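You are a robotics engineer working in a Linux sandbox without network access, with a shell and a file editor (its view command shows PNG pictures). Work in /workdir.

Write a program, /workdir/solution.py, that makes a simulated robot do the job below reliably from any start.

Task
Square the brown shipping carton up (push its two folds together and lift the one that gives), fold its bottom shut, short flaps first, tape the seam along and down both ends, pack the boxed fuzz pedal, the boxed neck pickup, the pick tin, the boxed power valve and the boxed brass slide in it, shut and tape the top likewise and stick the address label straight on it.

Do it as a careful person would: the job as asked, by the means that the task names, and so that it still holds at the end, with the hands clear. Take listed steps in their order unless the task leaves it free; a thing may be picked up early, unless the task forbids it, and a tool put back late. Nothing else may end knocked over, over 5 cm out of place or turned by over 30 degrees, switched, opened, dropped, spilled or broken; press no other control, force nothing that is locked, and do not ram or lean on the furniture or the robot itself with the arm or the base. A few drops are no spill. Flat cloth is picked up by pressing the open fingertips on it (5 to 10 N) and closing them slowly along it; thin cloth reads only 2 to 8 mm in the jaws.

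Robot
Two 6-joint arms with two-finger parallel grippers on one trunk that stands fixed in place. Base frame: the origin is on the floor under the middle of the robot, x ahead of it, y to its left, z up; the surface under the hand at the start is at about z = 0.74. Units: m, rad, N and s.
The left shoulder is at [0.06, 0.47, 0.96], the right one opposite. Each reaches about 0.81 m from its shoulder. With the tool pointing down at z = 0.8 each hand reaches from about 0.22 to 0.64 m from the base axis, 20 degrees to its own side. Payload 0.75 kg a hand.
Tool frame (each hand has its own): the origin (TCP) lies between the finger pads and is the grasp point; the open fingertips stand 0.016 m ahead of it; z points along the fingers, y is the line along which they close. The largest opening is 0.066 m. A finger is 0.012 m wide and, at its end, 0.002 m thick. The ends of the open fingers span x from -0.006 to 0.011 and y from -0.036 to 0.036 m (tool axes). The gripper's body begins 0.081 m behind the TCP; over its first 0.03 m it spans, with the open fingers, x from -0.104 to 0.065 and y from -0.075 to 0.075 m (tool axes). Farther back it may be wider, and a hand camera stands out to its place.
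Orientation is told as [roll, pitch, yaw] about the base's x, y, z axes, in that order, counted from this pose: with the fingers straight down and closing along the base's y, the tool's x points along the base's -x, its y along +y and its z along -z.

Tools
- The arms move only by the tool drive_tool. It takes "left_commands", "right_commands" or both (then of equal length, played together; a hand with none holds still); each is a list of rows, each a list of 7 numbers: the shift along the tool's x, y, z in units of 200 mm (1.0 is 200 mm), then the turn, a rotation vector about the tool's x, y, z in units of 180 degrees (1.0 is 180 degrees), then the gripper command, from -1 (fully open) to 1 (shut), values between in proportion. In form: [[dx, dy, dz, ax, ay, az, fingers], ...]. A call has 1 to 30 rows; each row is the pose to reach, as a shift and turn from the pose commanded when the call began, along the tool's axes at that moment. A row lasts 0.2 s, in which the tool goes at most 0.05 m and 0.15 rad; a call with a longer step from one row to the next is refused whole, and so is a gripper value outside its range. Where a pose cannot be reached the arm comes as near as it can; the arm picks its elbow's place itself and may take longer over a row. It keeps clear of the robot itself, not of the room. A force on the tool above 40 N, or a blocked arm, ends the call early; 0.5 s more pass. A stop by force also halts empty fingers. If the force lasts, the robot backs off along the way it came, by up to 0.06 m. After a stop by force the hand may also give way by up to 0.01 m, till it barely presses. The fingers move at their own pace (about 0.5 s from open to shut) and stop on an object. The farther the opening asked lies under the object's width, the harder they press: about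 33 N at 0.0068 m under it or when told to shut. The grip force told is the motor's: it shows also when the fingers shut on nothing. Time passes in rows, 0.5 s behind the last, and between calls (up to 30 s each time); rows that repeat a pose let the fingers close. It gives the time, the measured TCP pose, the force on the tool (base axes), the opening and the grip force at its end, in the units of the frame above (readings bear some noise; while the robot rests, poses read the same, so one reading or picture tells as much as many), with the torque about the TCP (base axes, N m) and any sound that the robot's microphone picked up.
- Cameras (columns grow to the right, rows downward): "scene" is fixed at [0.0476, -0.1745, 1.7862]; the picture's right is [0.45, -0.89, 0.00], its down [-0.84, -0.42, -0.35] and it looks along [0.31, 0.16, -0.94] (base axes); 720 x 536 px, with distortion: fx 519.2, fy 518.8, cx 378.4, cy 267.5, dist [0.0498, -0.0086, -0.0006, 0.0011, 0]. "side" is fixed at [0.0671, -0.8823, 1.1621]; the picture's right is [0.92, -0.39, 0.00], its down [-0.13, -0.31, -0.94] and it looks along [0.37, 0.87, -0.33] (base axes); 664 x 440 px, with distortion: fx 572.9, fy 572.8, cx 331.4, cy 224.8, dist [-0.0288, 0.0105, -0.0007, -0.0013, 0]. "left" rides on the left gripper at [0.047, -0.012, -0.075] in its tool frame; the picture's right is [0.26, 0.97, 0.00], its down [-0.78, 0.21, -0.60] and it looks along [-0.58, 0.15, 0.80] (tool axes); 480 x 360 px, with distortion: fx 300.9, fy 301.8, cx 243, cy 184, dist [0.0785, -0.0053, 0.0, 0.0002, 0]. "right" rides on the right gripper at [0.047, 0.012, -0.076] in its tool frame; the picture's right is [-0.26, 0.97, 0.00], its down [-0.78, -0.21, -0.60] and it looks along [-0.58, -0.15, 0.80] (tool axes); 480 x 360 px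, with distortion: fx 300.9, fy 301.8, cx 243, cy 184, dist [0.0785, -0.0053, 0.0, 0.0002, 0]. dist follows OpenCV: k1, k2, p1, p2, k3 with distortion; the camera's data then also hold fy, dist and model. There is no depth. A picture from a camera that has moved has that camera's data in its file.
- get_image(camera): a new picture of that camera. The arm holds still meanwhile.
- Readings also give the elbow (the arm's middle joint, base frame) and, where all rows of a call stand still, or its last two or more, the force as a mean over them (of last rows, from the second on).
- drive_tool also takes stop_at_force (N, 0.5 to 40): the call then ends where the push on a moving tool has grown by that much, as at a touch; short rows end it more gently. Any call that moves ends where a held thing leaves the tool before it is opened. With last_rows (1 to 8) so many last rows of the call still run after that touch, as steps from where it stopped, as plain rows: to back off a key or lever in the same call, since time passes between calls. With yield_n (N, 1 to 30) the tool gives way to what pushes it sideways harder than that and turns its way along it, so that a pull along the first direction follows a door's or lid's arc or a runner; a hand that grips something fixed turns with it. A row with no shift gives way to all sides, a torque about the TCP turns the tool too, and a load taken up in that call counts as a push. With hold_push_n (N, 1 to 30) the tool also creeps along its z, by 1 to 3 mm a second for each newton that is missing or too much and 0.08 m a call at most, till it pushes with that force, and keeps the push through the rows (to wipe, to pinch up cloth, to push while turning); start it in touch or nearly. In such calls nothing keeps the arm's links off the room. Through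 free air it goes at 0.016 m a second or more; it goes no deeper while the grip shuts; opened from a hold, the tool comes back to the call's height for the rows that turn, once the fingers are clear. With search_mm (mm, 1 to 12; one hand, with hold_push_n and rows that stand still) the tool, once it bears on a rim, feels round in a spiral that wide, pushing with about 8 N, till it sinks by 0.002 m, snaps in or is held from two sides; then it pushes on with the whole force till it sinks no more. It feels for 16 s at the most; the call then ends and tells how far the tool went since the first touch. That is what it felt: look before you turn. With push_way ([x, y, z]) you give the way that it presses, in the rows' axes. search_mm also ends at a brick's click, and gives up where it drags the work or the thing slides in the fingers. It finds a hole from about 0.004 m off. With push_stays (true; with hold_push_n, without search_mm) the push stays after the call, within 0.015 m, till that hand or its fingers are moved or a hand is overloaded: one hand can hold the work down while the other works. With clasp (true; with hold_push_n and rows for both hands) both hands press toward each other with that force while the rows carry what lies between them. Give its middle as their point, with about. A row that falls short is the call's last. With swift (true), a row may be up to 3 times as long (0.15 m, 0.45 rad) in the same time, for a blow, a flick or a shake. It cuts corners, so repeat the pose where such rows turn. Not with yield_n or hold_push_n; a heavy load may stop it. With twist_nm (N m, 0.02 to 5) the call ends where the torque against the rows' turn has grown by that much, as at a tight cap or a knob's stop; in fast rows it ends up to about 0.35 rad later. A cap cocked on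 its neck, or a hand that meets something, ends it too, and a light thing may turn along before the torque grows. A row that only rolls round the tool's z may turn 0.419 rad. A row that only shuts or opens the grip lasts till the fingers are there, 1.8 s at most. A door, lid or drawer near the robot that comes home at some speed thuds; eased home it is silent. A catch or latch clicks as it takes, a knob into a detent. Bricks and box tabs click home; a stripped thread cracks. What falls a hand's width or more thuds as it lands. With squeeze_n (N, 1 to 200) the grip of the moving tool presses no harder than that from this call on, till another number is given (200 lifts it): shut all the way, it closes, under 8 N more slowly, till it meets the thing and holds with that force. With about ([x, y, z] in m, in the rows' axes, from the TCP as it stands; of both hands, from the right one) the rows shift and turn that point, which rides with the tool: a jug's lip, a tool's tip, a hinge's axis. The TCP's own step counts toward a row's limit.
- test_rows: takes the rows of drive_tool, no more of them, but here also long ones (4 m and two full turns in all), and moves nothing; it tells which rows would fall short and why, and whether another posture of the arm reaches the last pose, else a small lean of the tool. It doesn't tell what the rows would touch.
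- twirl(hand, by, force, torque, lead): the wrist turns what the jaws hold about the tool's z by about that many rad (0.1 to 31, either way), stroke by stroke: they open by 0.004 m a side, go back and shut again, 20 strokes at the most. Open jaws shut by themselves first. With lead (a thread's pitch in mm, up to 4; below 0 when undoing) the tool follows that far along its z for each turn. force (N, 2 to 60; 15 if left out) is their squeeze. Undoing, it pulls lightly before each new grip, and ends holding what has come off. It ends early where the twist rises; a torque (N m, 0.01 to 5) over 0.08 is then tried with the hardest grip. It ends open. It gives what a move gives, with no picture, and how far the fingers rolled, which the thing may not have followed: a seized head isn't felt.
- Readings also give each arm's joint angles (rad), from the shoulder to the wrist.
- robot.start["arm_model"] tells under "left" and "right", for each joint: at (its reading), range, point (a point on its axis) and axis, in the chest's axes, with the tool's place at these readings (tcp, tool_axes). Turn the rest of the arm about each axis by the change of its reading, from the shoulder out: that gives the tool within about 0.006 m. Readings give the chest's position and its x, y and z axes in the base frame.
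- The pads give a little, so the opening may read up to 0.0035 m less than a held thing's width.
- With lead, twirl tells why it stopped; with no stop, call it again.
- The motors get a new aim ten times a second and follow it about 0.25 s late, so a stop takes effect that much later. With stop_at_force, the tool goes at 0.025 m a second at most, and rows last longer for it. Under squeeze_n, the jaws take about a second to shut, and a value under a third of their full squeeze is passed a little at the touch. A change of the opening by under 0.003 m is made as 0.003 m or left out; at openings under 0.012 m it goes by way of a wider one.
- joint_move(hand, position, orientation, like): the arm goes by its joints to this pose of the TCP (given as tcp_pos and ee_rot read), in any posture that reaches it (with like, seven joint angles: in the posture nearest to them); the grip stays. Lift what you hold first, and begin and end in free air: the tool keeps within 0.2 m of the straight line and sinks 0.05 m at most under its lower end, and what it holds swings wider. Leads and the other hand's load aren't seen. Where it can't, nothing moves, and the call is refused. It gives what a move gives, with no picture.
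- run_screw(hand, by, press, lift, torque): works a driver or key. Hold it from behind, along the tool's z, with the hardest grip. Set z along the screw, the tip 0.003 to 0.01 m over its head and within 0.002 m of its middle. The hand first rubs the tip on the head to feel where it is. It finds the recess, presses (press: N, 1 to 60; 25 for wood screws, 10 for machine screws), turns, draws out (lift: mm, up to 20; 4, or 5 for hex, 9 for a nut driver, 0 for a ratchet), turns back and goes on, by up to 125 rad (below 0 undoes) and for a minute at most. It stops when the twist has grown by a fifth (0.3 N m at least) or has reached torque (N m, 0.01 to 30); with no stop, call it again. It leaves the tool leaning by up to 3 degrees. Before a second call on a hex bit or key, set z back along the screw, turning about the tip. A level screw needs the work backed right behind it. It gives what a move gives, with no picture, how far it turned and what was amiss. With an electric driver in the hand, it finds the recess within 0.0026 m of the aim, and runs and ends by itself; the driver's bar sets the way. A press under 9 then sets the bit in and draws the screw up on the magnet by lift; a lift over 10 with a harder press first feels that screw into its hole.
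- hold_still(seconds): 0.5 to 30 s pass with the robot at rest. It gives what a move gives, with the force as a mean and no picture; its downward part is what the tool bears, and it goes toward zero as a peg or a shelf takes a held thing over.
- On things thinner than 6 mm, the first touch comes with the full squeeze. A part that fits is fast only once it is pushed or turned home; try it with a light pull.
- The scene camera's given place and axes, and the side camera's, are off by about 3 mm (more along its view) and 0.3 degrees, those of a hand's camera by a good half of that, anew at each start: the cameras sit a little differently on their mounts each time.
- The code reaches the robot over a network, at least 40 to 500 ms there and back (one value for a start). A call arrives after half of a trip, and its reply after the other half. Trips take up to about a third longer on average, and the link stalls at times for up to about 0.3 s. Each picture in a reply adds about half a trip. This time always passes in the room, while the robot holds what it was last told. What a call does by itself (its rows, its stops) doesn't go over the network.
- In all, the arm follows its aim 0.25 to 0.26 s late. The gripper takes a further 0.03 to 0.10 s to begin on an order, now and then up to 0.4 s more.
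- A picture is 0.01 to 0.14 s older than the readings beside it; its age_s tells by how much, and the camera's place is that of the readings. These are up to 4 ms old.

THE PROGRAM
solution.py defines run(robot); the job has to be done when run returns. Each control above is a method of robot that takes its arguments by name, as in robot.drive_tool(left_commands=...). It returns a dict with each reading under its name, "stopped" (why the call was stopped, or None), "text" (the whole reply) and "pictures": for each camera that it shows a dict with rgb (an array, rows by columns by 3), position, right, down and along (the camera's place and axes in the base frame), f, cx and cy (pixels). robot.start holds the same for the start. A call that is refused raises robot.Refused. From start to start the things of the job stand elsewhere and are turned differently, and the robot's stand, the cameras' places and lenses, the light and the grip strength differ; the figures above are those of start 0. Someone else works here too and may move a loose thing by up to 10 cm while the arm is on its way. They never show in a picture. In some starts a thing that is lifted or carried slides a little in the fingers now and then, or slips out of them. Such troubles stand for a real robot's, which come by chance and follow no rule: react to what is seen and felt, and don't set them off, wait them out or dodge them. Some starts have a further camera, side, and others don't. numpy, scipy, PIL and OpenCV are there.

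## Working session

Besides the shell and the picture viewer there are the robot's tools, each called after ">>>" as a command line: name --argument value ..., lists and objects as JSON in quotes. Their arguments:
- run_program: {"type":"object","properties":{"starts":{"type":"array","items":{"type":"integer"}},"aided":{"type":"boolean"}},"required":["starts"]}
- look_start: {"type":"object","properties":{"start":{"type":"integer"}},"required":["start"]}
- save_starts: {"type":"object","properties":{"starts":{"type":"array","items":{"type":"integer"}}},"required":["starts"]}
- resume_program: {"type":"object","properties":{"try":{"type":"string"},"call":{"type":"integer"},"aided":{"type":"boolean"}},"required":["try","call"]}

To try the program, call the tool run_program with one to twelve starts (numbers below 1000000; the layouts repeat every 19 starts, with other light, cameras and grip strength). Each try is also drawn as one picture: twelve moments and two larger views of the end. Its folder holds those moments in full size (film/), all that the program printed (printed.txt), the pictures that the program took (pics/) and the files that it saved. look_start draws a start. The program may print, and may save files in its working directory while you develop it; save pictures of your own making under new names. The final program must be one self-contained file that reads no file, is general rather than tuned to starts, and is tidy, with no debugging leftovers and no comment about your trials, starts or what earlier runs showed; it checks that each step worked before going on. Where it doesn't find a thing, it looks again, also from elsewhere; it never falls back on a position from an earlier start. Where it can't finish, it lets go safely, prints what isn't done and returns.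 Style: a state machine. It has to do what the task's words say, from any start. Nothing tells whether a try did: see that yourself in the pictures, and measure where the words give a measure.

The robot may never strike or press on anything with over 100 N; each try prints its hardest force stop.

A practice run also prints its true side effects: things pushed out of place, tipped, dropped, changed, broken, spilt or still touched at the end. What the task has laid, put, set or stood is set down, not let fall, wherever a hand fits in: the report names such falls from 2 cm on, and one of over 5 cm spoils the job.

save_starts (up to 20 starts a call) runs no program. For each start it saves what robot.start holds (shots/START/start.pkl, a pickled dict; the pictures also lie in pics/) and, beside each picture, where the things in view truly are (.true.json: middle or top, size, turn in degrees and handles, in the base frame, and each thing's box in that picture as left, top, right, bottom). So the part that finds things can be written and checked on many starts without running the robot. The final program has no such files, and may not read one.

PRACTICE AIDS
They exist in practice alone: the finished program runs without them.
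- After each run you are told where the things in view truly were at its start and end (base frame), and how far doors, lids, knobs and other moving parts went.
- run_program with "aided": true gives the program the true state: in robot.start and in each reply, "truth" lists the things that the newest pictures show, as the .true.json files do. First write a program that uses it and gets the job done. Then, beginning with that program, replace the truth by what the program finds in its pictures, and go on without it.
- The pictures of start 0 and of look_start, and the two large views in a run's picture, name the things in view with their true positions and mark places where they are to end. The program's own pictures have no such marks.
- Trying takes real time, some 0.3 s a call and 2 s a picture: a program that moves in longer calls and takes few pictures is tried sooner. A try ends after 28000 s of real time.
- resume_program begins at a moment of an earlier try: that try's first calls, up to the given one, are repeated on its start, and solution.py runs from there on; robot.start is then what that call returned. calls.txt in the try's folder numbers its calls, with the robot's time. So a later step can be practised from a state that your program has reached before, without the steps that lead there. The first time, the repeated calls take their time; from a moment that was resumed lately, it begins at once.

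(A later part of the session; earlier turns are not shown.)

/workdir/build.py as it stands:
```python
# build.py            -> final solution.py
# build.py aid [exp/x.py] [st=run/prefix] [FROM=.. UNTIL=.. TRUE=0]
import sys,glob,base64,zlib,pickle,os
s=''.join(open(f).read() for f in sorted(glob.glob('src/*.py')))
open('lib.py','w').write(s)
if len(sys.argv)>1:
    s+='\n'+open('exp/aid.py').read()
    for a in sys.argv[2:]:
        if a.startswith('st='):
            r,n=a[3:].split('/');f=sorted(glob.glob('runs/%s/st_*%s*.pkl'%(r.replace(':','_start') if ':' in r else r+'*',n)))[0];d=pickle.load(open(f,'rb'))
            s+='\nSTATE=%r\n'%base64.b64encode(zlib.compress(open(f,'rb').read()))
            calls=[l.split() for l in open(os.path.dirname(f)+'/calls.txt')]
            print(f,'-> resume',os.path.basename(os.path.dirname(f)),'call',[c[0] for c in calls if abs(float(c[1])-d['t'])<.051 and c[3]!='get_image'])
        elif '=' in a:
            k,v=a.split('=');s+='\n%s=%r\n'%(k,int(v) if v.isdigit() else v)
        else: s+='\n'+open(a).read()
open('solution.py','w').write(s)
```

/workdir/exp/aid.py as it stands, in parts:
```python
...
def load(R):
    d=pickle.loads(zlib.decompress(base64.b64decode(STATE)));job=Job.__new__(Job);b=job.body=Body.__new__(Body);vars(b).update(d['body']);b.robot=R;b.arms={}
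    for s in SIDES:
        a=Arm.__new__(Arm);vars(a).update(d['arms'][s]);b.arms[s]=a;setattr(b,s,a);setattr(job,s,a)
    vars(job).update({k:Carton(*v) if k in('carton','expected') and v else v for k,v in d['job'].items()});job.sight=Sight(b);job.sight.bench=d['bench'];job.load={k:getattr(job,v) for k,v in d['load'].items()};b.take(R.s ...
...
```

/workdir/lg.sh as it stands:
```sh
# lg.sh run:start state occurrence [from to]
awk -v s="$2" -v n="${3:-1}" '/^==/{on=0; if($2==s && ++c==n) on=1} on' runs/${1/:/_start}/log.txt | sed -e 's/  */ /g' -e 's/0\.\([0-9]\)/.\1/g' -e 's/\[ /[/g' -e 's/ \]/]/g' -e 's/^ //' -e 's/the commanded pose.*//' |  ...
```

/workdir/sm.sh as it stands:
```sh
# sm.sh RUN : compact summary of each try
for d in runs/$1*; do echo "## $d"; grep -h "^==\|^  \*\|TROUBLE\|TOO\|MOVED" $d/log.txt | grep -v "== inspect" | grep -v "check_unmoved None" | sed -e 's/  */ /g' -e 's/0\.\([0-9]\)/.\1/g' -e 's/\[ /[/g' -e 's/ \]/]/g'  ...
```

>>> run_program --starts '[38,40,45]' --aided true

```text
start 38: the program ran to its end; ended at 306 s after 211 calls; force stops 0; side effects: none; picture: runs/093_start38/film.png
truly, at the start (base frame, m): brown shipping carton middle [0.329, 0.079, 0.742], turned -97.0 degrees; boxed fuzz pedal middle [0.415, 0.357, 0.768], turned -88.0 degrees; brown shipping carton inside top [0.285, 0.085, 0.813], turned -97.0 degrees; boxed neck pickup middle [0.332, 0.362, 0.759], turned -93.0 degrees; pick tin middle [0.25, 0.372, 0.754], turned -85.0 degrees; boxed power valve middle [0.395, 0.259, 0.762], turned 1.0 degrees; boxed brass slide middle [0.265, 0.27, 0.759], turned -4.0 degrees; address label middle [0.262, -0.4, 0.815], turned -90.0 degrees; blue tour t-shirt middle [0.541, -0.537,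 0.786], its own corners (two of the hem, then the upper outer ends) [[0.584, -0.438, 0.742], [0.565, -0.47, 0.741], [0.502, -0.44, 0.771], [0.515, -0.441, 0.744]], the middle of its top edge [0.52, -0.595, 0.819], 12% lying open; order tray middle [0.33, 0.322, 0.746], turned -90.0 degrees; patch plug middle [0.448, 0.466, 0.75], turned -90.0 degrees; patch plug middle [0.448, 0.506, 0.75], turned -90.0 degrees; label feeder middle [0.3, -0.4, 0.777], turned -90.0 degrees; patch plug middle [0.448, 0.538, 0.75], turned -90.0 degrees; patch lead middle [0.547, 0.487, 0.747]; patch plug middle [0.448, 0.578, 0.75], turned -90.0 degrees
truly, at the end (base frame, m): brown shipping carton middle [0.45, 0.017, 0.861], turned -7.0 degrees; boxed fuzz pedal middle [0.415, 0.357, 0.768], turned -88.0 degrees; brown shipping carton inside top [0.458, 0.088, 0.906], turned -7.0 degrees; boxed neck pickup middle [0.332, 0.362, 0.759], turned -93.0 degrees; pick tin middle [0.25, 0.372, 0.754], turned -85.0 degrees; boxed power valve middle [0.395, 0.259, 0.762], turned 1.0 degrees; boxed brass slide middle [0.265, 0.27, 0.759], turned -4.0 degrees; address label middle [0.262, -0.4, 0.815], turned -90.0 degrees; brown shipping carton front bottom flap middle [0.45, 0.015, 0.948], turned to -2.9 degrees (shut 90.0, open 0.0); brown shipping carton back bottom flap middle [0.497, 0.153, 0.948], turned to -1.4 degrees (shut 90.0, open 0.0); red tape gun middle [0.328, -0.246, 0.769], turned 6.0 degrees; label feeder middle [0.3, -0.4, 0.777], turned -90.0 degrees; brown shipping carton left bottom flap middle [0.372, 0.097, 0.944], turned to -1.0 degrees (shut 90.0, open 0.0); patch plug middle [0.448, 0.466, 0.75], turned -90.0 degrees; patch plug middle [0.448, 0.506, 0.75], turned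 -90.0 degrees; patch plug middle [0.448, 0.538, 0.75], turned -90.0 degrees
truly, parts that move: brown shipping carton left bottom flap turns from 90 (shut) to 0 (open) degrees: 0 at the start, -1.1 to 1.3 on the way, -1 at the end; brown shipping carton left top flap turns from 90 (shut) to 0 (open) degrees: 0 at the start, 0 to 0 on the way, 0 at the end; brown shipping carton left wall turns from 90 (shut) to 0 (open) degrees: 2 at the start, 2 to 135 on the way, 77.4 at the end; brown shipping carton back top flap turns from 90 (shut) to 0 (open) degrees: 0 at the start, -8.2 to 5.7 on the way, 1.4 at the end; brown shipping carton right top flap turns from 90 (shut) to 0 (open) degrees: -0 at the start, -0 to -0 on the way, -0 at the end; brown shipping carton front top flap turns from 90 (shut) to 0 (open) degrees: 0 at the start, -1.2 to 0 on the way, -0.5 at the end; brown shipping carton back wall turns from 90 (shut) to 0 (open) degrees: 178 at the start, 45 to 178 on the way, 102.6 at the end; brown shipping carton front bottom flap turns from 90 (shut) to 0 (open) degrees: 0 at the start, -16 to 2.6 on the way, -2.9 at the end
TROUBLE the right hand cannot reach its goal [('true_up', 1419), ('turn', 1405)]
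  @ 133  backB=-1 backW=103 frontB=-3 leftB=-1 leftW=77 rightB=-1 | [0.45, 0.017, 0.861] -7.0 90
TROUBLE the right hand cannot reach its goal [('true_up', 1419), ('turn', 1405)]
  @ 145  backB=-1 backW=103 frontB=-3 leftB=-1 leftW=77 rightB=-1 | [0.45, 0.017, 0.861] -7.0 90
TROUBLE the right hand cannot reach its goal [('true_up', 1419), ('turn', 1405)]
  @ 157  backB=-1 backW=103 frontB=-3 leftB=-1 leftW=77 rightB=-1 | [0.45, 0.017, 0.861] -7.0 90
TROUBLE the right hand cannot reach its goal [('true_up', 1419), ('turn', 1405)]
  @ 169  backB=-1 backW=103 frontB=-3 leftB=-1 leftW=77 rightB=-1 | [0.45, 0.017, 0.861] -7.0 90
TROUBLE the right hand cannot reach its goal [('true_up', 1419), ('turn', 1405)]
  @ 181  backB=-1 backW=103 frontB=-3 leftB=-1 leftW=77 rightB=-1 | [0.45, 0.017, 0.861] -7.0 90
TROUBLE the right hand cannot reach its goal [('true_up', 1419), ('turn', 1405)]
  @ 193  backB=-1 backW=103 frontB=-3 leftB=-1 leftW=77 rightB=-1 | [0.45, 0.017, 0.861] -7.0 90
TROUBLE the right hand cannot reach its goal [('true_up', 1419), ('turn', 1405)]
  @ 205  backB=-1 backW=103 frontB=-3 leftB=-1 leftW=77 rightB=-1 | [0.45, 0.017, 0.861] -7.0 90
TOO OFTEN recover
Not done: shutting and taping the bottom; packing the pickup, slide, pedal, valve, tin; shutting and taping the top; sticking the label on straight.

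start 40: the program ran to its end; ended at 697 s after 296 calls; force stops 1, the hardest at 43 N; side effects: none; picture: runs/093_start40/film.png
truly, at the start (base frame, m): brown shipping carton middle [0.337, -0.022, 0.742], turned -77.0 degrees; boxed fuzz pedal middle [0.465, 0.257, 0.768], turned -88.0 degrees; brown shipping carton inside top [0.294, -0.033, 0.813], turned -77.0 degrees; boxed neck pickup middle [0.382, 0.262, 0.759], turned -93.0 degrees; pick tin middle [0.3, 0.272, 0.754], turned -85.0 degrees; boxed power valve middle [0.445, 0.159, 0.762], turned 1.0 degrees; boxed brass slide middle [0.315, 0.17, 0.759], turned -4.0 degrees; address label middle [0.312, -0.5, 0.815], turned -90.0 degrees; order tray middle [0.38, 0.222, 0.746], turned -90.0 degrees; brown shipping carton left bottom flap middle [0.25, -0.012, 0.748], turned to 0.0 degrees (shut 90.0, open 0.0); brown shipping carton front bottom flap middle [0.253, -0.042, 0.742], turned to 0.0 degrees (shut 90.0, open 0.0); brown shipping carton left wall middle [0.33, 0.007, 0.748], turned to 2.0 degrees (shut 90.0, open 0.0); brown shipping carton left top flap middle [0.41, 0.026, 0.748], turned to 0.0 degrees (shut 90.0, open 0.0); brown shipping carton back bottom flap middle [0.285, -0.178, 0.751], turned to 0.0 degrees (shut 90.0, open 0.0); brown shipping carton back wall middle [0.369, -0.158, 0.751], turned to 178.0 degrees (shut 90.0, open 0.0); patch plug middle [0.498, 0.366, 0.75], turned -90.0 degrees
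truly, at the end (base frame, m): brown shipping carton middle [0.321, -0.015, 0.824], turned -14.0 degrees; boxed fuzz pedal middle [0.465, 0.257, 0.768], turned -88.0 degrees; brown shipping carton inside top [0.367, -0.072, 0.866], turned -14.0 degrees; boxed neck pickup middle [0.382, 0.262, 0.759], turned -93.0 degrees; pick tin middle [0.3, 0.272, 0.754], turned -85.0 degrees; boxed power valve middle [0.445, 0.159, 0.762], turned 1.0 degrees; boxed brass slide middle [0.315, 0.17, 0.759], turned -4.0 degrees; address label middle [0.312, -0.5, 0.815], turned -90.0 degrees; brown shipping carton left bottom flap middle [0.315, -0.098, 0.908], turned to 1.4 degrees (shut 90.0, open 0.0); brown shipping carton back bottom flap middle [0.44, -0.133, 0.827], turned to -1.0 degrees (shut 90.0, open 0.0); red tape gun middle [0.403, -0.344, 0.769], turned -1.0 degrees; brown shipping carton left wall middle [0.334, -0.018, 0.908], turned to 54.5 degrees (shut 90.0, open 0.0); brown shipping carton left top flap middle [0.354, 0.062, 0.909], turned to -1.2 degrees (shut 90.0, open 0.0); brown shipping carton front bottom flap middle [0.301, -0.099, 0.824], turned to 0.0 degrees (shut 90.0, open 0.0); label feeder middle [0.35, -0.5, 0.777], turned -90.0 degrees; patch plug middle [0.498, 0.366, 0.75], turned -90.0 degrees
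truly, parts that move: brown shipping carton left bottom flap turns from 90 (shut) to 0 (open) degrees: 0 at the start, 0 to 1.5 on the way, 1.4 at the end; brown shipping carton front bottom flap turns from 90 (shut) to 0 (open) degrees: 0 at the start, -1.4 to 0.3 on the way, 0 at the end; brown shipping carton left wall turns from 90 (shut) to 0 (open) degrees: 2 at the start, 2 to 135 on the way, 54.5 at the end; brown shipping carton left top flap turns from 90 (shut) to 0 (open) degrees: 0 at the start, -1.2 to 0 on the way, -1.2 at the end; brown shipping carton back bottom flap turns from 90 (shut) to 0 (open) degrees: 0 at the start, -1.5 to 5.8 on the way, -1 at the end; brown shipping carton back wall turns from 90 (shut) to 0 (open) degrees: 178 at the start, 45 to 178 on the way, 125.5 at the end; brown shipping carton right bottom flap turns from 90 (shut) to 0 (open) degrees: -0 at the start, -3.2 to 1.4 on the way, 0.5 at the end; brown shipping carton right wall turns from 90 (shut) to 0 (open) degrees: 2 at the start, 2 to 135 on the way, 34.5 at the end
TROUBLE the long flap jams [('fold', 1471), ('push_long_flap', 1446)]
  @ 122  backB=6 backT=-6 backW=149 frontB=-1 leftB=1 leftW=31 rightB=-3 rightW=31 | [0.274, -0.042, 0.825] -8.0 51
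TROUBLE the carton is not to be seen [('inspect', 1195), ('seek', 1138)]
  @ 150  backB=-1 backW=126 frontT=1 leftB=1 leftT=-1 leftW=54 | [0.321, -0.015, 0.824] -14.0 54
TROUBLE the carton is not to be seen [('inspect', 1195), ('seek', 1138)]
  @ 178  backB=-1 backW=126 frontT=1 leftB=1 leftT=-1 leftW=54 | [0.321, -0.015, 0.824] -14.0 54
TROUBLE the carton is not to be seen [('inspect', 1195), ('seek', 1138)]
  @ 206  backB=-1 backW=126 frontT=1 leftB=1 leftT=-1 leftW=54 | [0.321, -0.015, 0.824] -14.0 54
TROUBLE the carton is not to be seen [('inspect', 1195), ('seek', 1138)]
  @ 234  backB=-1 backW=126 frontT=1 leftB=1 leftT=-1 leftW=54 | [0.321, -0.015, 0.824] -14.0 54
TROUBLE the carton is not to be seen [('inspect', 1195), ('seek', 1138)]
  @ 262  backB=-1 backW=126 frontT=1 leftB=1 leftT=-1 leftW=54 | [0.321, -0.015, 0.824] -14.0 54
TROUBLE the carton is not to be seen [('inspect', 1195), ('seek', 1138)]
  @ 290  backB=-1 backW=126 frontT=1 leftB=1 leftT=-1 leftW=54 | [0.321, -0.015, 0.824] -14.0 54
TOO OFTEN recover
Not done: shutting and taping the bottom; packing the pickup, slide, pedal, valve, tin; shutting and taping the top; sticking the label on straight.

start 45: the program ran to its end; ended at 919 s after 327 calls; force stops 0; side effects: none; picture: runs/093_start45/film.png
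truly, at the start (base frame, m): brown shipping carton middle [0.429, 0.022, 0.742], turned -90.0 degrees; boxed fuzz pedal middle [0.515, 0.307, 0.768], turned -88.0 degrees; brown shipping carton inside top [0.384, 0.022, 0.813], turned -90.0 degrees; boxed neck pickup middle [0.432, 0.312, 0.759], turned -93.0 degrees; pick tin middle [0.35, 0.322, 0.754], turned -85.0 degrees; boxed power valve middle [0.495, 0.209, 0.762], turned 1.0 degrees; boxed brass slide middle [0.365, 0.22, 0.759], turned -4.0 degrees; address label middle [0.362, -0.45, 0.815], turned -90.0 degrees; order tray middle [0.43, 0.272, 0.746], turned -90.0 degrees; patch plug middle [0.548, 0.416, 0.75], turned -90.0 degrees; patch plug middle [0.548, 0.456, 0.75], turned -90.0 degrees; patch plug middle [0.548, 0.488, 0.75], turned -90.0 degrees; brown shipping carton back bottom flap middle [0.344, -0.118, 0.751], turned to 0.0 degrees (shut 90.0, open 0.0); patch plug middle [0.548, 0.528, 0.75], turned -90.0 degrees; patch lead middle [0.647, 0.437, 0.747]; patch plug middle [0.548, 0.56, 0.75], turned -90.0 degrees
truly, at the end (base frame, m): brown shipping carton middle [0.451, -0.08, 0.752], turned 13.0 degrees; boxed fuzz pedal middle [0.515, 0.307, 0.768], turned -88.0 degrees; boxed neck pickup middle [0.432, 0.312, 0.759], turned -93.0 degrees; pick tin middle [0.35, 0.322, 0.754], turned -85.0 degrees; boxed power valve middle [0.496, 0.21, 0.762], turned 0.0 degrees; boxed brass slide middle [0.365, 0.22, 0.759], turned -4.0 degrees; address label middle [0.362, -0.45, 0.815], turned -90.0 degrees; brown shipping carton back bottom flap middle [0.53, -0.133, 0.9], turned to -23.1 degrees (shut 90.0, open 0.0); brown shipping carton left bottom flap middle [0.402, -0.17, 0.823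], turned to 2.6 degrees (shut 90.0, open 0.0); brown shipping carton back wall middle [0.512, -0.054, 0.878], turned to 118.1 degrees (shut 90.0, open 0.0); brown shipping carton left wall middle [0.382, -0.09, 0.816], turned to 61.9 degrees (shut 90.0, open 0.0); red tape gun middle [0.44, -0.305, 0.769], turned 5.0 degrees; label feeder middle [0.4, -0.45, 0.777], turned -90.0 degrees; patch plug middle [0.548, 0.416, 0.75], turned -90.0 degrees; patch plug middle [0.548, 0.456, 0.75], turned -90.0 degrees
truly, parts that move: brown shipping carton back bottom flap turns from 90 (shut) to 0 (open) degrees: 0 at the start, -46.9 to 0 on the way, -23.1 at the end; brown shipping carton back wall turns from 90 (shut) to 0 (open) degrees: 178 at the start, 45 to 178 on the way, 118.1 at the end; brown shipping carton right bottom flap turns from 90 (shut) to 0 (open) degrees: -0 at the start, -1.5 to 1.3 on the way, 1 at the end; brown shipping carton right wall turns from 90 (shut) to 0 (open) degrees: 2 at the start, 2 to 135 on the way, 63.2 at the end; brown shipping carton right top flap turns from 90 (shut) to 0 (open) degrees: -0 at the start, -0 to -0 on the way, -0 at the end; brown shipping carton back top flap turns from 90 (shut) to 0 (open) degrees: 0 at the start, -0.2 to 1.3 on the way, 1.3 at the end; brown shipping carton left top flap turns from 90 (shut) to 0 (open) degrees: 0 at the start, -1.3 to 0 on the way, -1.1 at the end; brown shipping carton left wall turns from 90 (shut) to 0 (open) degrees: 2 at the start, 2 to 135 on the way, 61.9 at the end
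TROUBLE the carton is not to be seen [('inspect', 1195), ('seek', 1138)]
  @ 153  backB=-23 backT=1 backW=118 frontB=-18 leftB=3 leftT=-1 leftW=62 | [0.451, -0.08, 0.752] 13.0 6
TROUBLE the carton is not to be seen [('inspect', 1195), ('seek', 1138)]
  @ 181  backB=-23 backT=1 backW=118 frontB=-18 leftB=3 leftT=-1 leftW=62 | [0.451, -0.08, 0.752] 13.0 6
TROUBLE the carton is not to be seen [('inspect', 1195), ('seek', 1138)]
  @ 209  backB=-23 backT=1 backW=118 frontB=-18 leftB=3 leftT=-1 leftW=62 | [0.451, -0.08, 0.752] 13.0 6
TROUBLE the carton is not to be seen [('inspect', 1195), ('seek', 1138)]
  @ 237  backB=-23 backT=1 backW=118 frontB=-18 leftB=3 leftT=-1 leftW=62 | [0.451, -0.08, 0.752] 13.0 6
TROUBLE the carton is not to be seen [('inspect', 1195), ('seek', 1138)]
  @ 265  backB=-23 backT=1 backW=118 frontB=-18 leftB=3 leftT=-1 leftW=62 | [0.451, -0.08, 0.752] 13.0 6
TROUBLE the carton is not to be seen [('inspect', 1195), ('seek', 1138)]
  @ 293  backB=-23 backT=1 backW=118 frontB=-18 leftB=3 leftT=-1 leftW=62 | [0.451, -0.08, 0.752] 13.0 6
TROUBLE the carton is not to be seen [('inspect', 1195), ('seek', 1138)]
  @ 321  backB=-23 backT=1 backW=118 frontB=-18 leftB=3 leftT=-1 leftW=62 | [0.451, -0.08, 0.752] 13.0 6
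TOO OFTEN recover
Not done: shutting and taping the bottom; packing the pickup, slide, pedal, valve, tin; shutting and taping the top; sticking the label on straight.
```

```bash
cd /workdir && for s in 38 40 45; do bash sm.sh 093_start$s | cut -c1-1500; done
```

```text
## runs/093_start38
|survey@0: *station [.335 .322] [.326 -.243] q .59 .53 tube [.326 .011] -8 r3  q .46|centre@43: tube [.325 .019] -2 r2  q .51|square@58: tube [.313 -.014] -8 r78  q .51|stand_up@106: bottom [.373 .006] 0 r89 [-1 0 0] q .58|fold@141: bottom [.477 .085] 83 r77 [-2 -2 0] q .54|true_up@199:TROUBLE the right hand cannot reach its goal [true_up, 1419), turn, 1405)]|recover@199: bottom [.477 .088] 83 r77 [-3 -1 0] q .54|true_up@223:TROUBLE the right hand cannot reach its goal [true_up, 1419), turn, 1405)]|recover@223: bottom [.477 .089] 83 r77 [-3 -1 0] q .53|true_up@237:TROUBLE the right hand cannot reach its goal [true_up, 1419), turn, 1405)]|recover@237: bottom [.477 .089] 83 r77 [-3 -1 0] q .54|true_up@251:TROUBLE the right hand cannot reach its goal [true_up, 1419), turn, 1405)]|recover@251: bottom [.477 .089] 83 r77 [-3 -1 0] q .53|true_up@265:TROUBLE the right hand cannot reach its goal [true_up, 1419), turn, 1405)]|recover@265: bottom [.477 .088] 83 r77 [-3 -1 0] q .53|true_up@279:TROUBLE the right hand cannot reach its goal [true_up, 1419), turn, 1405)]|recover@279: bottom [.477 .089] 83 r77 [-3 -1 0] q .53|true_up@293:TROUBLE the right hand cannot reach its goal [true_up, 1419), turn, 1405)]TOO OFTEN recover|recover@293:|report@306:
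## runs/093_start40
|survey@0: *station [.38 .223] [.405 -.34] q .53 .57 tube [.356 -.086] 14 r2  q .47|centre@41: tube [.344 -.085] 7 r2  q .46|centre@56: tube [.331 -.084] 3 r2  q .45|square@71: tube [.331 -.122] 2 r77  q .49|stand_up@116: bottom [.372 -.03] 1 r85 [2 0 0] q .52|fold@15:TROUBLE the long flap jams [fold, 1471), push_long_flap, 1446)]|recover@178: !! the carton is not to be seen q .24 !! the carton is not to be seen q .26 !! the carton is not to be seen q .25 !! the carton is not to be seen q .29 !! the carton is not to be seen q .29TROUBLE the carton is not to be seen [inspect, 1195), seek|recover@254: !! the carton is not to be seen q .24 !! the carton is not to be seen q .25 !! the carton is not to be seen q .25 !! the carton is not to be seen q .29 !! the carton is not to be seen q .21TROUBLE the carton is not to be seen [inspect, 1195), seek|recover@337: !! the carton is not to be seen q .23 !! the carton is not to be seen q .25 !! the carton is not to be seen q .21 !! the carton is not to be seen q .29 !! the carton is not to be seen q .29TROUBLE the carton is not to be seen [inspect, 1195), seek|recover@423: !! the carton is not to be seen q .25 !! the carton is not to be seen q .26 !! the carton is not to be seen q .25 !! the carton is not to be seen q .29 !! the carton is not to be seen q .24TROUBLE the carton is not to be seen [inspect, 1195), seek|recover@508: !! the carton is not to be seen q .24 !! the carton is not to be seen q .24 !! the carton is not to be seen q 
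## runs/093_start45
|survey@0: *station [.432 .265] [.437 -.311] q .57 .53 tube [.432 -.054] 0 r2  q .47|centre@54: tube [.351 -.043] 0 r2  q .52|square@73: tube [.349 -.064] 1 r79  q .54|stand_up@133: bottom [.372 .001] 0 r87 [0 1 0] q .55|fold@177: !! the carton is not to be seen q .24 !! the carton is not to be seen q .27 !! the carton is not to be seen q .24 !! the carton is not to be seen q .25 !! the carton is not to be seen q .27TROUBLE the carton is not to be seen [inspect, 1195), seek, 1|recover@315: !! the carton is not to be seen q .24 !! the carton is not to be seen q .27 !! the carton is not to be seen q .23 !! the carton is not to be seen q .25 !! the carton is not to be seen q .26TROUBLE the carton is not to be seen [inspect, 1195), seek|recover@413: !! the carton is not to be seen q .24 !! the carton is not to be seen q .27 !! the carton is not to be seen q .24 !! the carton is not to be seen q .26 !! the carton is not to be seen q .26TROUBLE the carton is not to be seen [inspect, 1195), seek|recover@513: !! the carton is not to be seen q .24 !! the carton is not to be seen q .27 !! the carton is not to be seen q .23 !! the carton is not to be seen q .26 !! the carton is not to be seen q .27TROUBLE the carton is not to be seen [inspect, 1195), seek|recover@609: !! the carton is not to be seen q .24 !! the carton is not to be seen q .27 !! the carton is not to be seen q .23 !! the carton is not to be seen q .25 !! the carton is not to be seen q .26TROUBLE the carton is not to be s
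```

View /workdir/runs/093_start40/film.png

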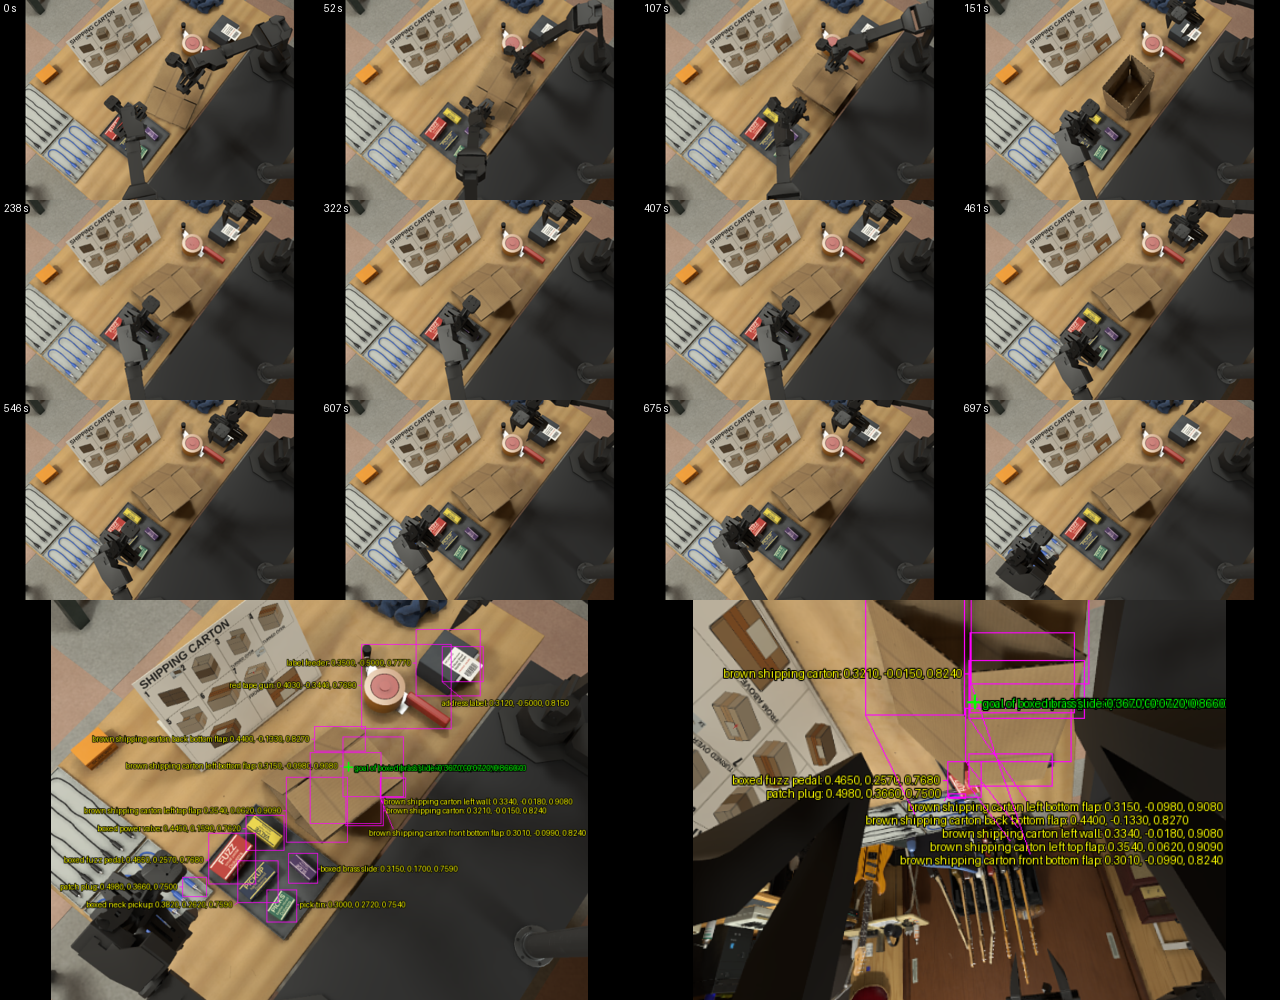

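```bash
cd /workdir && bash lg.sh 093:40 fold 1; bash lg.sh 093:38 fold 1 | head -30
```

```text
== 15.8
104 fold_short_flaps:1455 | l[.347 .071 1.055] e[0 -2 -4] F[-3 4 -2] g.0659 | r[.394 -.171 1.043] e[0 -2 -1] F[-4 -2 -2] g.0000 
*check_unmoved q .35 .35
106 fold_short_flaps:1457 | l[.347 .058 1.009] e[0 0 1] F[1 0 2] g.0659 | r[.395 -.154 .995] e[1 1 1] F[0 0 2] g.0000 
107 fold_short_flaps:1458 | r[.395 -.154 .994] e[1 0 0] F[4 2 0] g.0000 
108 fold_short_flaps:1458 | r[.393 -.155 .993] e[0 -1 -1] F[5 3 0] g.0000 
109 fold_short_flaps:1458 | r[.392 -.155 .994] e[-1 0 0] F[-3 -2 -1] g.0000 
110 fold_short_flaps:1459 | l[.348 .054 .981] e[0 0 2] F[0 -1 2] g.0659 | r[.394 -.151 .965] e[1 0 1] F[1 -1 2] g.0000 
111 fold_short_flaps:1460 | l[.355 -.03 .904] e[3 -1 1] F[-4 9 5] g.0655 | r[.397 -.095 .898] e[5 -5 -4] F[0 -4 5] g.0000 
112 fold_short_flaps:1461 | r[.393 -.148 .983] e[-1 -2 -3] F[0 0 -3] g.0000 
113 push_long_flap:1437 | r[.463 -.067 1.012] e[-1 2 -3] F[-6 -4 -1] g.0000 
114 push_long_flap:1438 | r[.467 -.071 1.013] e[3 -2 -2] F[6 4 1] g.0000 
115 push_long_flap:1438 | r[.465 -.07 1.015] e[1 0 0] F[6 4 2] g.0000 
116 push_long_flap:1439 | r[.468 -.067 .98] e[4 2 10] F[4 0 8] g.0000 
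117 push_long_flap:1442 | r[.434 -.065 .967] e[-7 5 -3] F[6 3 2] g.0000 
118 push_long_flap:1442 | r[.415 -.068 .962] e[-2 2 1] F[8 4 4] g.0000 
119 push_long_flap:1442 | r[.413 -.07 .962] e[12 0 17] F[13 7 13] g.0000 
120 push_long_flap:1442 | r[.416 -.069 .956] e[23 2 40] F[10 1 34] g.0000 
TROUBLE long flap jams [('fold', 1471), ('push_long_flap', 1446)]
@ backB=6 backT=-6 backW=149 frontB=-1 leftB=1 leftW=31 rightB=-3 rightW=31 | [.274, -.042, .825] -8.0 51
== 141.8
95 fold_short_flaps:1455 | l[.35 .108 1.058] e[-1 -1 -1] F[-3 3 -2] g.0659 | r[.394 -.134 1.043] e[2 -1 -1] F[-4 -3 -2] g.0000 
*check_unmoved q .54 .54
97 fold_short_flaps:1457 | l[.351 .094 1.01] e[1 0 1] F[0 0 1] g.0659 | r[.394 -.117 .995] e[1 1 1] F[1 0 3] g.0000 
98 fold_short_flaps:1458 | l[.35 .094 1.008] e[-1 0 -1] F[0 0 1] g.0659 | r[.394 -.118 .993] e[1 0 -1] F[5 4 0] g.0000 
99 fold_short_flaps:1458 | r[.392 -.119 .995] e[-1 -1 1] F[-4 -2 -1] g.0000 
100 fold_short_flaps:1458 | l[.35 .094 1.008] e[0 0 -1] F[2 -3 0] g.0659 | r[.393 -.118 .993] e[1 0 -1] F[-4 -4 -1] g.0000 
101 fold_short_flaps:1459 | l[.351 .09 .98] e[0 -1 1] F[1 -1 2] g.0659 | r[.393 -.114 .966] e[0 1 2] F[0 0 1] g.0000 
102 fold_short_flaps:1460 | l[.354 .01 .9] e[1 3 -2] F[-4 10 5] g.0657 | r[.399 -.054 .909] e[5 0 6] F[0 -2 14] g.0000 
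103 fold_short_flaps:1461 | r[.393 -.112 .986] e[0 -1 0] F[4 4 0] g.0000 
104 push_long_flap:1437 | r[.463 -.034 1.011] e[-2 0 -4] F[-7 -4 -2] g.0000 
105 push_long_flap:1438 | r[.467 -.034 1.016] e[2 1 1] F[4 3 0] g.0000 
106 push_long_flap:1438 | r[.465 -.036 1.013] e[0 -1 -2] F[7 6 1] g.0000 
107 push_long_flap:1438 | r[.466 -.036 1.017] e[1 -1 2] F[-1 0 -2] g.0000 
108 push_long_flap:1439 | r[.465 -.033 .971] e[1 2 1] F[1 0 6] g.0000 
109 push_long_flap:1442 | r[.43 -.026 .967] e[-12 9 -3] F[5 4 1] g.0000 
110 push_long_flap:1442 | r[.405 -.027 .954] e[-13 8 -7] F[6 4 -1] g.0000 
111 push_long_flap:1442 | r[.392 -.031 .935] e[-9 3 -9] F[5 5 0] g.0000 
112 push_long_flap:1442 | r[.393 -.031 .922] e[0 4 6] F[2 0 18] g.0000 
113 fold:1473 | l[.39 .039 .953] e[-19 -12 1] F[-11 4 0] g.0063 
114 fold:1475 | l[.392 .039 .953] e[-17 -12 0] F[-11 2 2] g.0063 
115 fold:1476 | l[.394 .04 .952] e[-14 -11 -1] F[-4 -4 3] g.0065 
116 fold:1476 | l[.397 .042 .952] e[-11 -9 -1] F[-6 -4 -5] g.0068 
117 fold:1476 | l[.403 .046 .952] e[-6 -4 -1] F[-4 -6 -4] g.0074 
118 fold:1477 | l[.409 .039 .948] e[1 -11 35] F[-12 1 35] g.0078 
119 fold:1478 | r[.39 -.122 .989] e[-3 3 1] F[6 5 0] g.0000 
120 push_long_flap:1437 | r[.281 -.037 1.012] e[1 -3 -3] F[-3 -5 -1] g.0000 
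121 push_long_flap:1438 | r[.281 -.034 1.013] e[1 0 -1] F[-2 -4 -1] g.0000 
122 push_long_flap:1439 | r[.279 -.032 .971] e[-1 1 1] F[0 1 2] g.0000 
123 push_long_flap:1442 | r[.316 -.041 .969] e[11 -7 -1] F[-4 -4 -1] g.0000 
```

```bash
cd /workdir && diff <(sed -n '/def fold_short_flaps/,/def gun_way/p;/def push_long_flap/,/def fold_short/p' src/h_job.py) <(sed -n '/def fold(/,/def gun_way/p' old/src_090/h_job.py) | head -120; diff src/g_poses.py old/src_090/g_poses.py | head -120
```

```text
1,56d0
<     def push_long_flap(self, sign, start):
<         """The right hand folds the far (1) or near (-1) long flap flat, and stays on it."""
<         body, move, inward = self.body, self.move, -sign * self.carton.pose[:3, 0]
<         behind = on_long_flap(sign, start, 0.012)
<         move(right=[shifted(behind, Z * 0.045 - Y * 0.07), shifted(behind, Z * 0.045)], free=True)
<         body.settle(0.002, sides=["right"])
<         move(right=[behind], speed=0.08, free=True)
<         for end, push in ((10, inward * 4), (35, inward * 5 - Z * 2), (60, inward * 3 - Z * 4), (92, -Z * 7)):
<             if end > start:
<                 move(right=[on_long_flap(sign, angle) for angle in np.linspace(start, end, 4)], speed=0.06,
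<                      pushes=dict(right=push))
<                 start = end
<             if self.right.miss[2] > 0.02:
<                 raise Trouble("the long flap jams")
< 
<     def fold_short_flaps(self):
<     def fold_short_flaps(self):
<         """Folds the short flaps in, and keeps both down with the open left hand."""
<         body, stand = self.body, self.carton.pose
< 
<         def hands(angle, lift=0.0):
<             return stand @ spanning(angle, lift), stand @ on_short_flap(angle * 1.08, lift)
< 
<         body.swing(*(shifted(hand, Z * 0.08) for hand in hands(0, 0.03)), openings=dict(left=OPENING, right=0))
<         self.sight.check_unmoved(self.carton)
<         body.both([shifted(hand, Z * 0.03) for hand in hands(0, 0.015)], free=True)
<         body.settle()
<         body.both(hands(0, 0.012), speed=0.08, free=True)
<         body.both(*(hands(angle) for angle in np.linspace(0, 98, 9)), speed=0.08, pushes=down(left=3, right=3))
<         self.move(right=[on_short_flap(80, 0.005), shifted(on_short_flap(70, 0.02), Z * 0.04 - Y * 0.05)], speed=0.08)
< 
<     def fold(self):
<         """Folds the far long flap over the short ones and holds it down while the near one is folded."""
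<         body, move, (stance, stand, _, (near, far, _)) = self.body, self.move, self.carton
<         if far < 36:
<             self.fold_short_flaps()
<         else:
<             body.swing(shifted(stand @ spanning(98), Z * 0.12), shifted(stand @ on_long_flap(1, far), Z * 0.1 - Y * 0.07),
<                        openings=dict(left=OPENING, right=0))
<         self.push_long_flap(1, far)
<         holding = touching(leaning(Y, 25, Y, (0.035, 0.045, 0)), Z)
<         move([shifted(spanning(98), (0, 0.01, 0.03)), shifted(holding, (-0.03, 0.02, 0.06)), shifted(holding, Z * 0.04)],
<              openings=dict(left=[OPENING, 0, 0]), speed=0.1, free=True, squeeze_n=200)
<         body.fingers(self.left, 0, rows=2)
<         body.settle(0.002, sides=["left"])
<         move([holding], speed=0.06, pushes=down(left=9))
<         move(right=[shifted(on_long_flap(1, 90), Z * 0.04), shifted(on_long_flap(1, 90), Z * 0.07 - Y * 0.09)], free=True)
<         self.push_long_flap(-1, near)
<         move([shifted(holding, by) for by in ((0.01, 0, 0.03), (0.03, 0, 0.06), (0, 0.1, 0.1))],
<              [on_long_flap(-1, 60, 0.003), on_long_flap(-1, 40, 0.02), shifted(on_long_flap(-1, 40, 0.02), Z * 0.05 - Y * 0.09)],
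<              speed=0.1, free=True)
<         return self.expect(stance, stand, flaps=CREASED)
< 
<     # ------------------------------------------------------------ taping
< 
<     def gun_way(self, gun):
28,46c28,30
< def on_short_flap(angle, lift=0.0):
<     """The right hand on the right short flap."""
<     point, normal = flap_point(vec(0.02, -LONG, -0.004), -Y, angle, 0.056 - angle / 7500, lift)
<     return touching(leaning(-Y, 35, X, point), normal)
< 
< 
< def spanning(angle, lift=0.0):
<     """The open left hand with one finger on the left short flap; once that is flat, the other meets the right one."""
<     point, _ = flap_point(vec(-0.02, LONG, -0.004), Y, angle, np.interp(angle, (60, 98), (0.058, 0.068)), lift)
<     toward = vec(-15, np.interp(angle, (0, 90), (22, 2)), 0)
<     hand = leaning(unit(toward), norm(toward), Y, point + Z * 0.001)
<     return shifted(hand, -hand[:3, 1] * OPENING / 2)
< 
< 
< def on_long_flap(sign, angle, lift=0.0):
<     """The right hand on the far (1) or near (-1) long flap."""
<     taper = max(0, 0.012 * np.sin((18 - angle) * DEG))
<     point, normal = flap_point(vec(sign * WIDE, -0.04, 0), sign * X, angle, 0.058 - max(0, angle) / 15000, lift + taper)
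<     return touching(leaning(-Y, 38, X, point), normal)
---
> def on_short_flap(sign, angle, radius, lift=0.0):
>     point, normal = flap_point(vec(0.008, sign * LONG, -0.004), sign * Y, angle, radius, lift)
>     return touching(leaning(sign * Y, 30, Y, point), normal)
54a39,57
> def straddling(angle, height, back=0.0, aside=0.0):
>     """The left hand astride the near long flap, with its inner finger on the short flap."""
>     hand = touching(leaning(Y, 39, -X, (-WIDE, 0.056, height)), Z)
>     return turned(hand, Y * angle * DEG, vec(-WIDE, 0, -BOARD)) @ frame((0, aside, -back))
> 
> 
> def on_near_flap(angle, lift=0.0, y=-0.05):
>     """The right hand forking the edge of the near long flap."""
>     point = (-WIDE - BOARD + 0.068 * np.sin(angle * DEG), y, 0.058 * np.cos(angle * DEG) + BOARD + lift)
>     return touching(leaning(-Y, 30, X, point), Z)
> 
> 
> def on_far_flap(angle, lift=0.0, y=-0.05):
>     """The right hand forking the edge of the far long flap."""
>     point, _ = flap_point(vec(WIDE, y, 0), X, angle, 0.057)
>     overhang = max(0, -0.013 * np.sin(angle * DEG))
>     return touching(leaning(-Y, 35, X, point + (overhang - 0.014, 0, lift)), Z)
> 
> 
92,97d94
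< def on_good(name):
<     """The left hand round one of the goods; near the carton's ends it leans toward the middle."""
<     along = PACKING[name][1]
<     return leaning(-np.sign(along) * Y, (abs(along) - 0.025) / 0.11 / DEG, np.sign(along) * X, (0, 0, -0.015))
< 
< 
104,109d100
< def on_label(along, lift=0.0):
<     """The left hand's fingertips on the label."""
<     toward = vec(-0.6, 0.8, 0)
<     return touching(leaning(toward, 30, np.cross(toward, Z), (along, 0, lift)), Z)
< 
< 
111c102
<     """The right hand with the label's edge on its lower finger, the label tipped about its other edge."""
---
>     """The same hand with the label's edge on its lower finger, the label tipped about its other edge."""
```

```bash
cd /workdir && ls runs/093_start38/film runs/093_start45/film; ls runs/093_start38/pics | sed -n '1,400p' | grep png | tr '\n' ' ' | cut -c1-1200; echo; ls runs/093_start38/*.pkl | xargs -n1 basename | head -30 | tr '\n' ' '; sed -n '/^ *9[0-9] /p;/^ *10[0-9] /p' runs/093_start38/calls.txt | cut -c1-200
```

```text
runs/093_start38/film:
00_0s.png
01_19s.png
02_54s.png
03_71s.png
04_92s.png
05_123s.png
06_151s.png
07_200s.png
08_224s.png
09_252s.png
10_293s.png
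11_306s.png

runs/093_start45/film:
00_0s.png
01_74s.png
02_143s.png
03_246s.png
04_379s.png
05_479s.png
06_609s.png
07_708s.png
08_785s.png
09_831s.png
10_878s.png
11_919s.png
000_left.png 000_right.png 000_scene.png 000_side.png 002_scene.png 004_left.png 005_right.png 007_left.png 008_right.png 011_left.png 012_right.png 014_left.png 016_right.png 018_left.png 019_right.png 022_left.png 023_right.png 025_left.png 026_right.png 029_left.png 030_right.png 032_left.png 033_right.png 036_scene.png 037_left.png 038_right.png 041_scene.png 048_scene.png 049_left.png 050_right.png 054_scene.png 088_scene.png 089_left.png 090_right.png 094_scene.png 111_scene.png 112_left.png 113_right.png 116_scene.png 154_scene.png 155_left.png 156_right.png 157_scene.png 158_side.png 167_scene.png 168_left.png 169_right.png 170_scene.png 171_side.png 179_scene.png 180_left.png 181_right.png 182_scene.png 183_side.png 191_scene.png 192_left.png 193_right.png 194_scene.png 195_side.png 203_scene.png 204_left.png 205_right.png 206_scene.png 207_side.png 215_scene.png 216_left.png 217_right.png 218_scene.png 219_side.png 227_scene.png 228_left.png 229_right.png 230_scene.png 231_side.png 

see_00433_carton.pkl see_00487_check_unmoved.pkl see_00585_carton.pkl see_00657_check_unmoved.pkl see_01069_carton.pkl see_01159_check_unmoved.pkl see_01418_carton.pkl see_01506_check_unmoved.pkl see_01999_carton.pkl see_02234_carton.pkl see_02375_carton.pkl see_02514_carton.pkl see_02654_carton.pkl see_02793_carton.pkl see_02933_carton.pkl st_00000_survey.pkl st_00433_centre.pkl st_00585_square.pkl st_01069_stand_up.pkl st_01418_fold.pkl st_01999_recover.pkl st_01999_true_up.pkl st_02234_recover.pkl st_02234_true_up.pkl st_02375_recover.pkl st_02375_true_up.pkl st_02514_recover.pkl st_02514_true_up.pkl st_02654_recover.pkl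 st_02654_true_up.pkl 90 140.1 s drive_tool
91 141.8 s drive_tool
92 141.9 s get_image
93 142.7 s get_image
94 143.2 s get_image
95 150.6 s drive_tool
96 150.7 s get_image
97 153.1 s drive_tool
98 154.1 s drive_tool
99 154.9 s drive_tool
100 155.8 s drive_tool
101 156.9 s drive_tool
102 159.2 s drive_tool
103 161.3 s drive_tool
104 163.0 s drive_tool
105 163.9 s drive_tool
106 164.7 s drive_tool
107 165.9 s drive_tool
108 167.4 s drive_tool
109 168.4 s drive_toolxargs: basename: terminated by signal 13
```

```bash
cd /workdir && python3 - <<'E'
import pickle,glob
for r in('38','40','45'):
  for f in sorted(glob.glob(f'runs/093_start{r}/see_01[3-9]*'))[:3]:
    d=pickle.load(open(f,'rb'));T=d['truth'];print(f,{k:(v.get('centre'),v.get('yaw'),v.get('tilt'),v.get('now')) for k,v in T.items() if k=='c' or 'bottom flap' in k})
E
```

```text
runs/093_start38/see_01418_carton.pkl {'c': ([0.298, 0.003, 0.861], -90.0, 90, None), 'c right bottom flap': ([0.371, -0.1, 0.944], None, None, 0.1), 'c left bottom flap': ([0.37, 0.104, 0.944], None, None, 0.0), 'c front bottom flap': ([0.297, 0.003, 0.948], None, None, -1.4), 'c back bottom flap': ([0.442, 0.002, 0.948], None, None, 0.0)}
runs/093_start38/see_01506_check_unmoved.pkl {'c': ([0.298, 0.003, 0.861], -90.0, 90, None), 'c right bottom flap': ([0.371, -0.1, 0.944], None, None, 0.1), 'c left bottom flap': ([0.37, 0.104, 0.944], None, None, 0.0), 'c front bottom flap': ([0.297, 0.003, 0.948], None, None, -1.4), 'c back bottom flap': ([0.442, 0.002, 0.948], None, None, 0.0)}
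runs/093_start38/see_01999_carton.pkl {'c': ([0.45, 0.017, 0.861], -7.0, 90, None), 'c left bottom flap': ([0.372, 0.097, 0.944], None, None, -1.0), 'c back bottom flap': ([0.497, 0.153, 0.948], None, None, -1.4), 'c front bottom flap': ([0.45, 0.015, 0.948], None, None, -2.9), 'c right bottom flap': ([0.575, 0.072, 0.944], None, None, -1.0)}
runs/093_start40/see_01508_carton.pkl {'c': ([0.297, -0.031, 0.861], -90.0, 90, None), 'c right bottom flap': ([0.369, -0.137, 0.944], None, None, -0.0), 'c left bottom flap': ([0.369, 0.067, 0.944], None, None, 0.0), 'c front bottom flap': ([0.297, -0.031, 0.948], None, None, 0.3), 'c back bottom flap': ([0.441, -0.039, 0.948], None, None, 0.0)}
runs/093_start40/see_01591_check_unmoved.pkl {'c': ([0.297, -0.031, 0.861], -90.0, 90, None), 'c right bottom flap': ([0.369, -0.137, 0.944], None, None, -0.0), 'c left bottom flap': ([0.369, 0.067, 0.944], None, None, 0.0), 'c front bottom flap': ([0.297, -0.031, 0.948], None, None, 0.3), 'c back bottom flap': ([0.441, -0.039, 0.948], None, None, 0.0)}
runs/093_start40/see_01941_carton.pkl {'c': ([0.321, -0.015, 0.824], -14.0, 54, None), 'c left bottom flap': ([0.315, -0.098, 0.908], None, None, 1.4), 'c front bottom flap': ([0.301, -0.099, 0.824], None, None, 0.0), 'c back bottom flap': ([0.44, -0.133, 0.827], None, None, -1.0)}
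runs/093_start45/see_01333_carton.pkl {'c': ([0.347, -0.046, 0.742], -89.0, 0, None), 'c left bottom flap': ([0.262, 0.041, 0.813], None, None, 0.0), 'c back bottom flap': ([0.261, -0.074, 0.883], None, None, 0.0), 'c right bottom flap': ([0.267, -0.163, 0.812], None, None, -0.0)}
runs/093_start45/see_01465_check_unmoved.pkl {'c': ([0.347, -0.046, 0.742], -89.0, 0, None), 'c right bottom flap': ([0.267, -0.163, 0.812], None, None, -0.0), 'c back bottom flap': ([0.261, -0.074, 0.883], None, None, 0.0)}
runs/093_start45/see_01773_carton.pkl {'c': ([0.299, 0.01, 0.861], -90.0, 90, None), 'c left bottom flap': ([0.37, 0.108, 0.944], None, None, 0.0), 'c right bottom flap': ([0.371, -0.095, 0.944], None, None, -0.0), 'c front bottom flap': ([0.299, 0.01, 0.948], None, None, 0.0), 'c back bottom flap': ([0.442, 0.004, 0.948], None, None, 0.0)}
```

```bash
cd /workdir && python3 build.py aid st=093:38/01418_fold UNTIL="inspect recover" VERB="fold_short_flaps push_long_flap"
```

```text
runs/093_start38/st_01418_fold.pkl -> resume 093_start38 call ['91']
```

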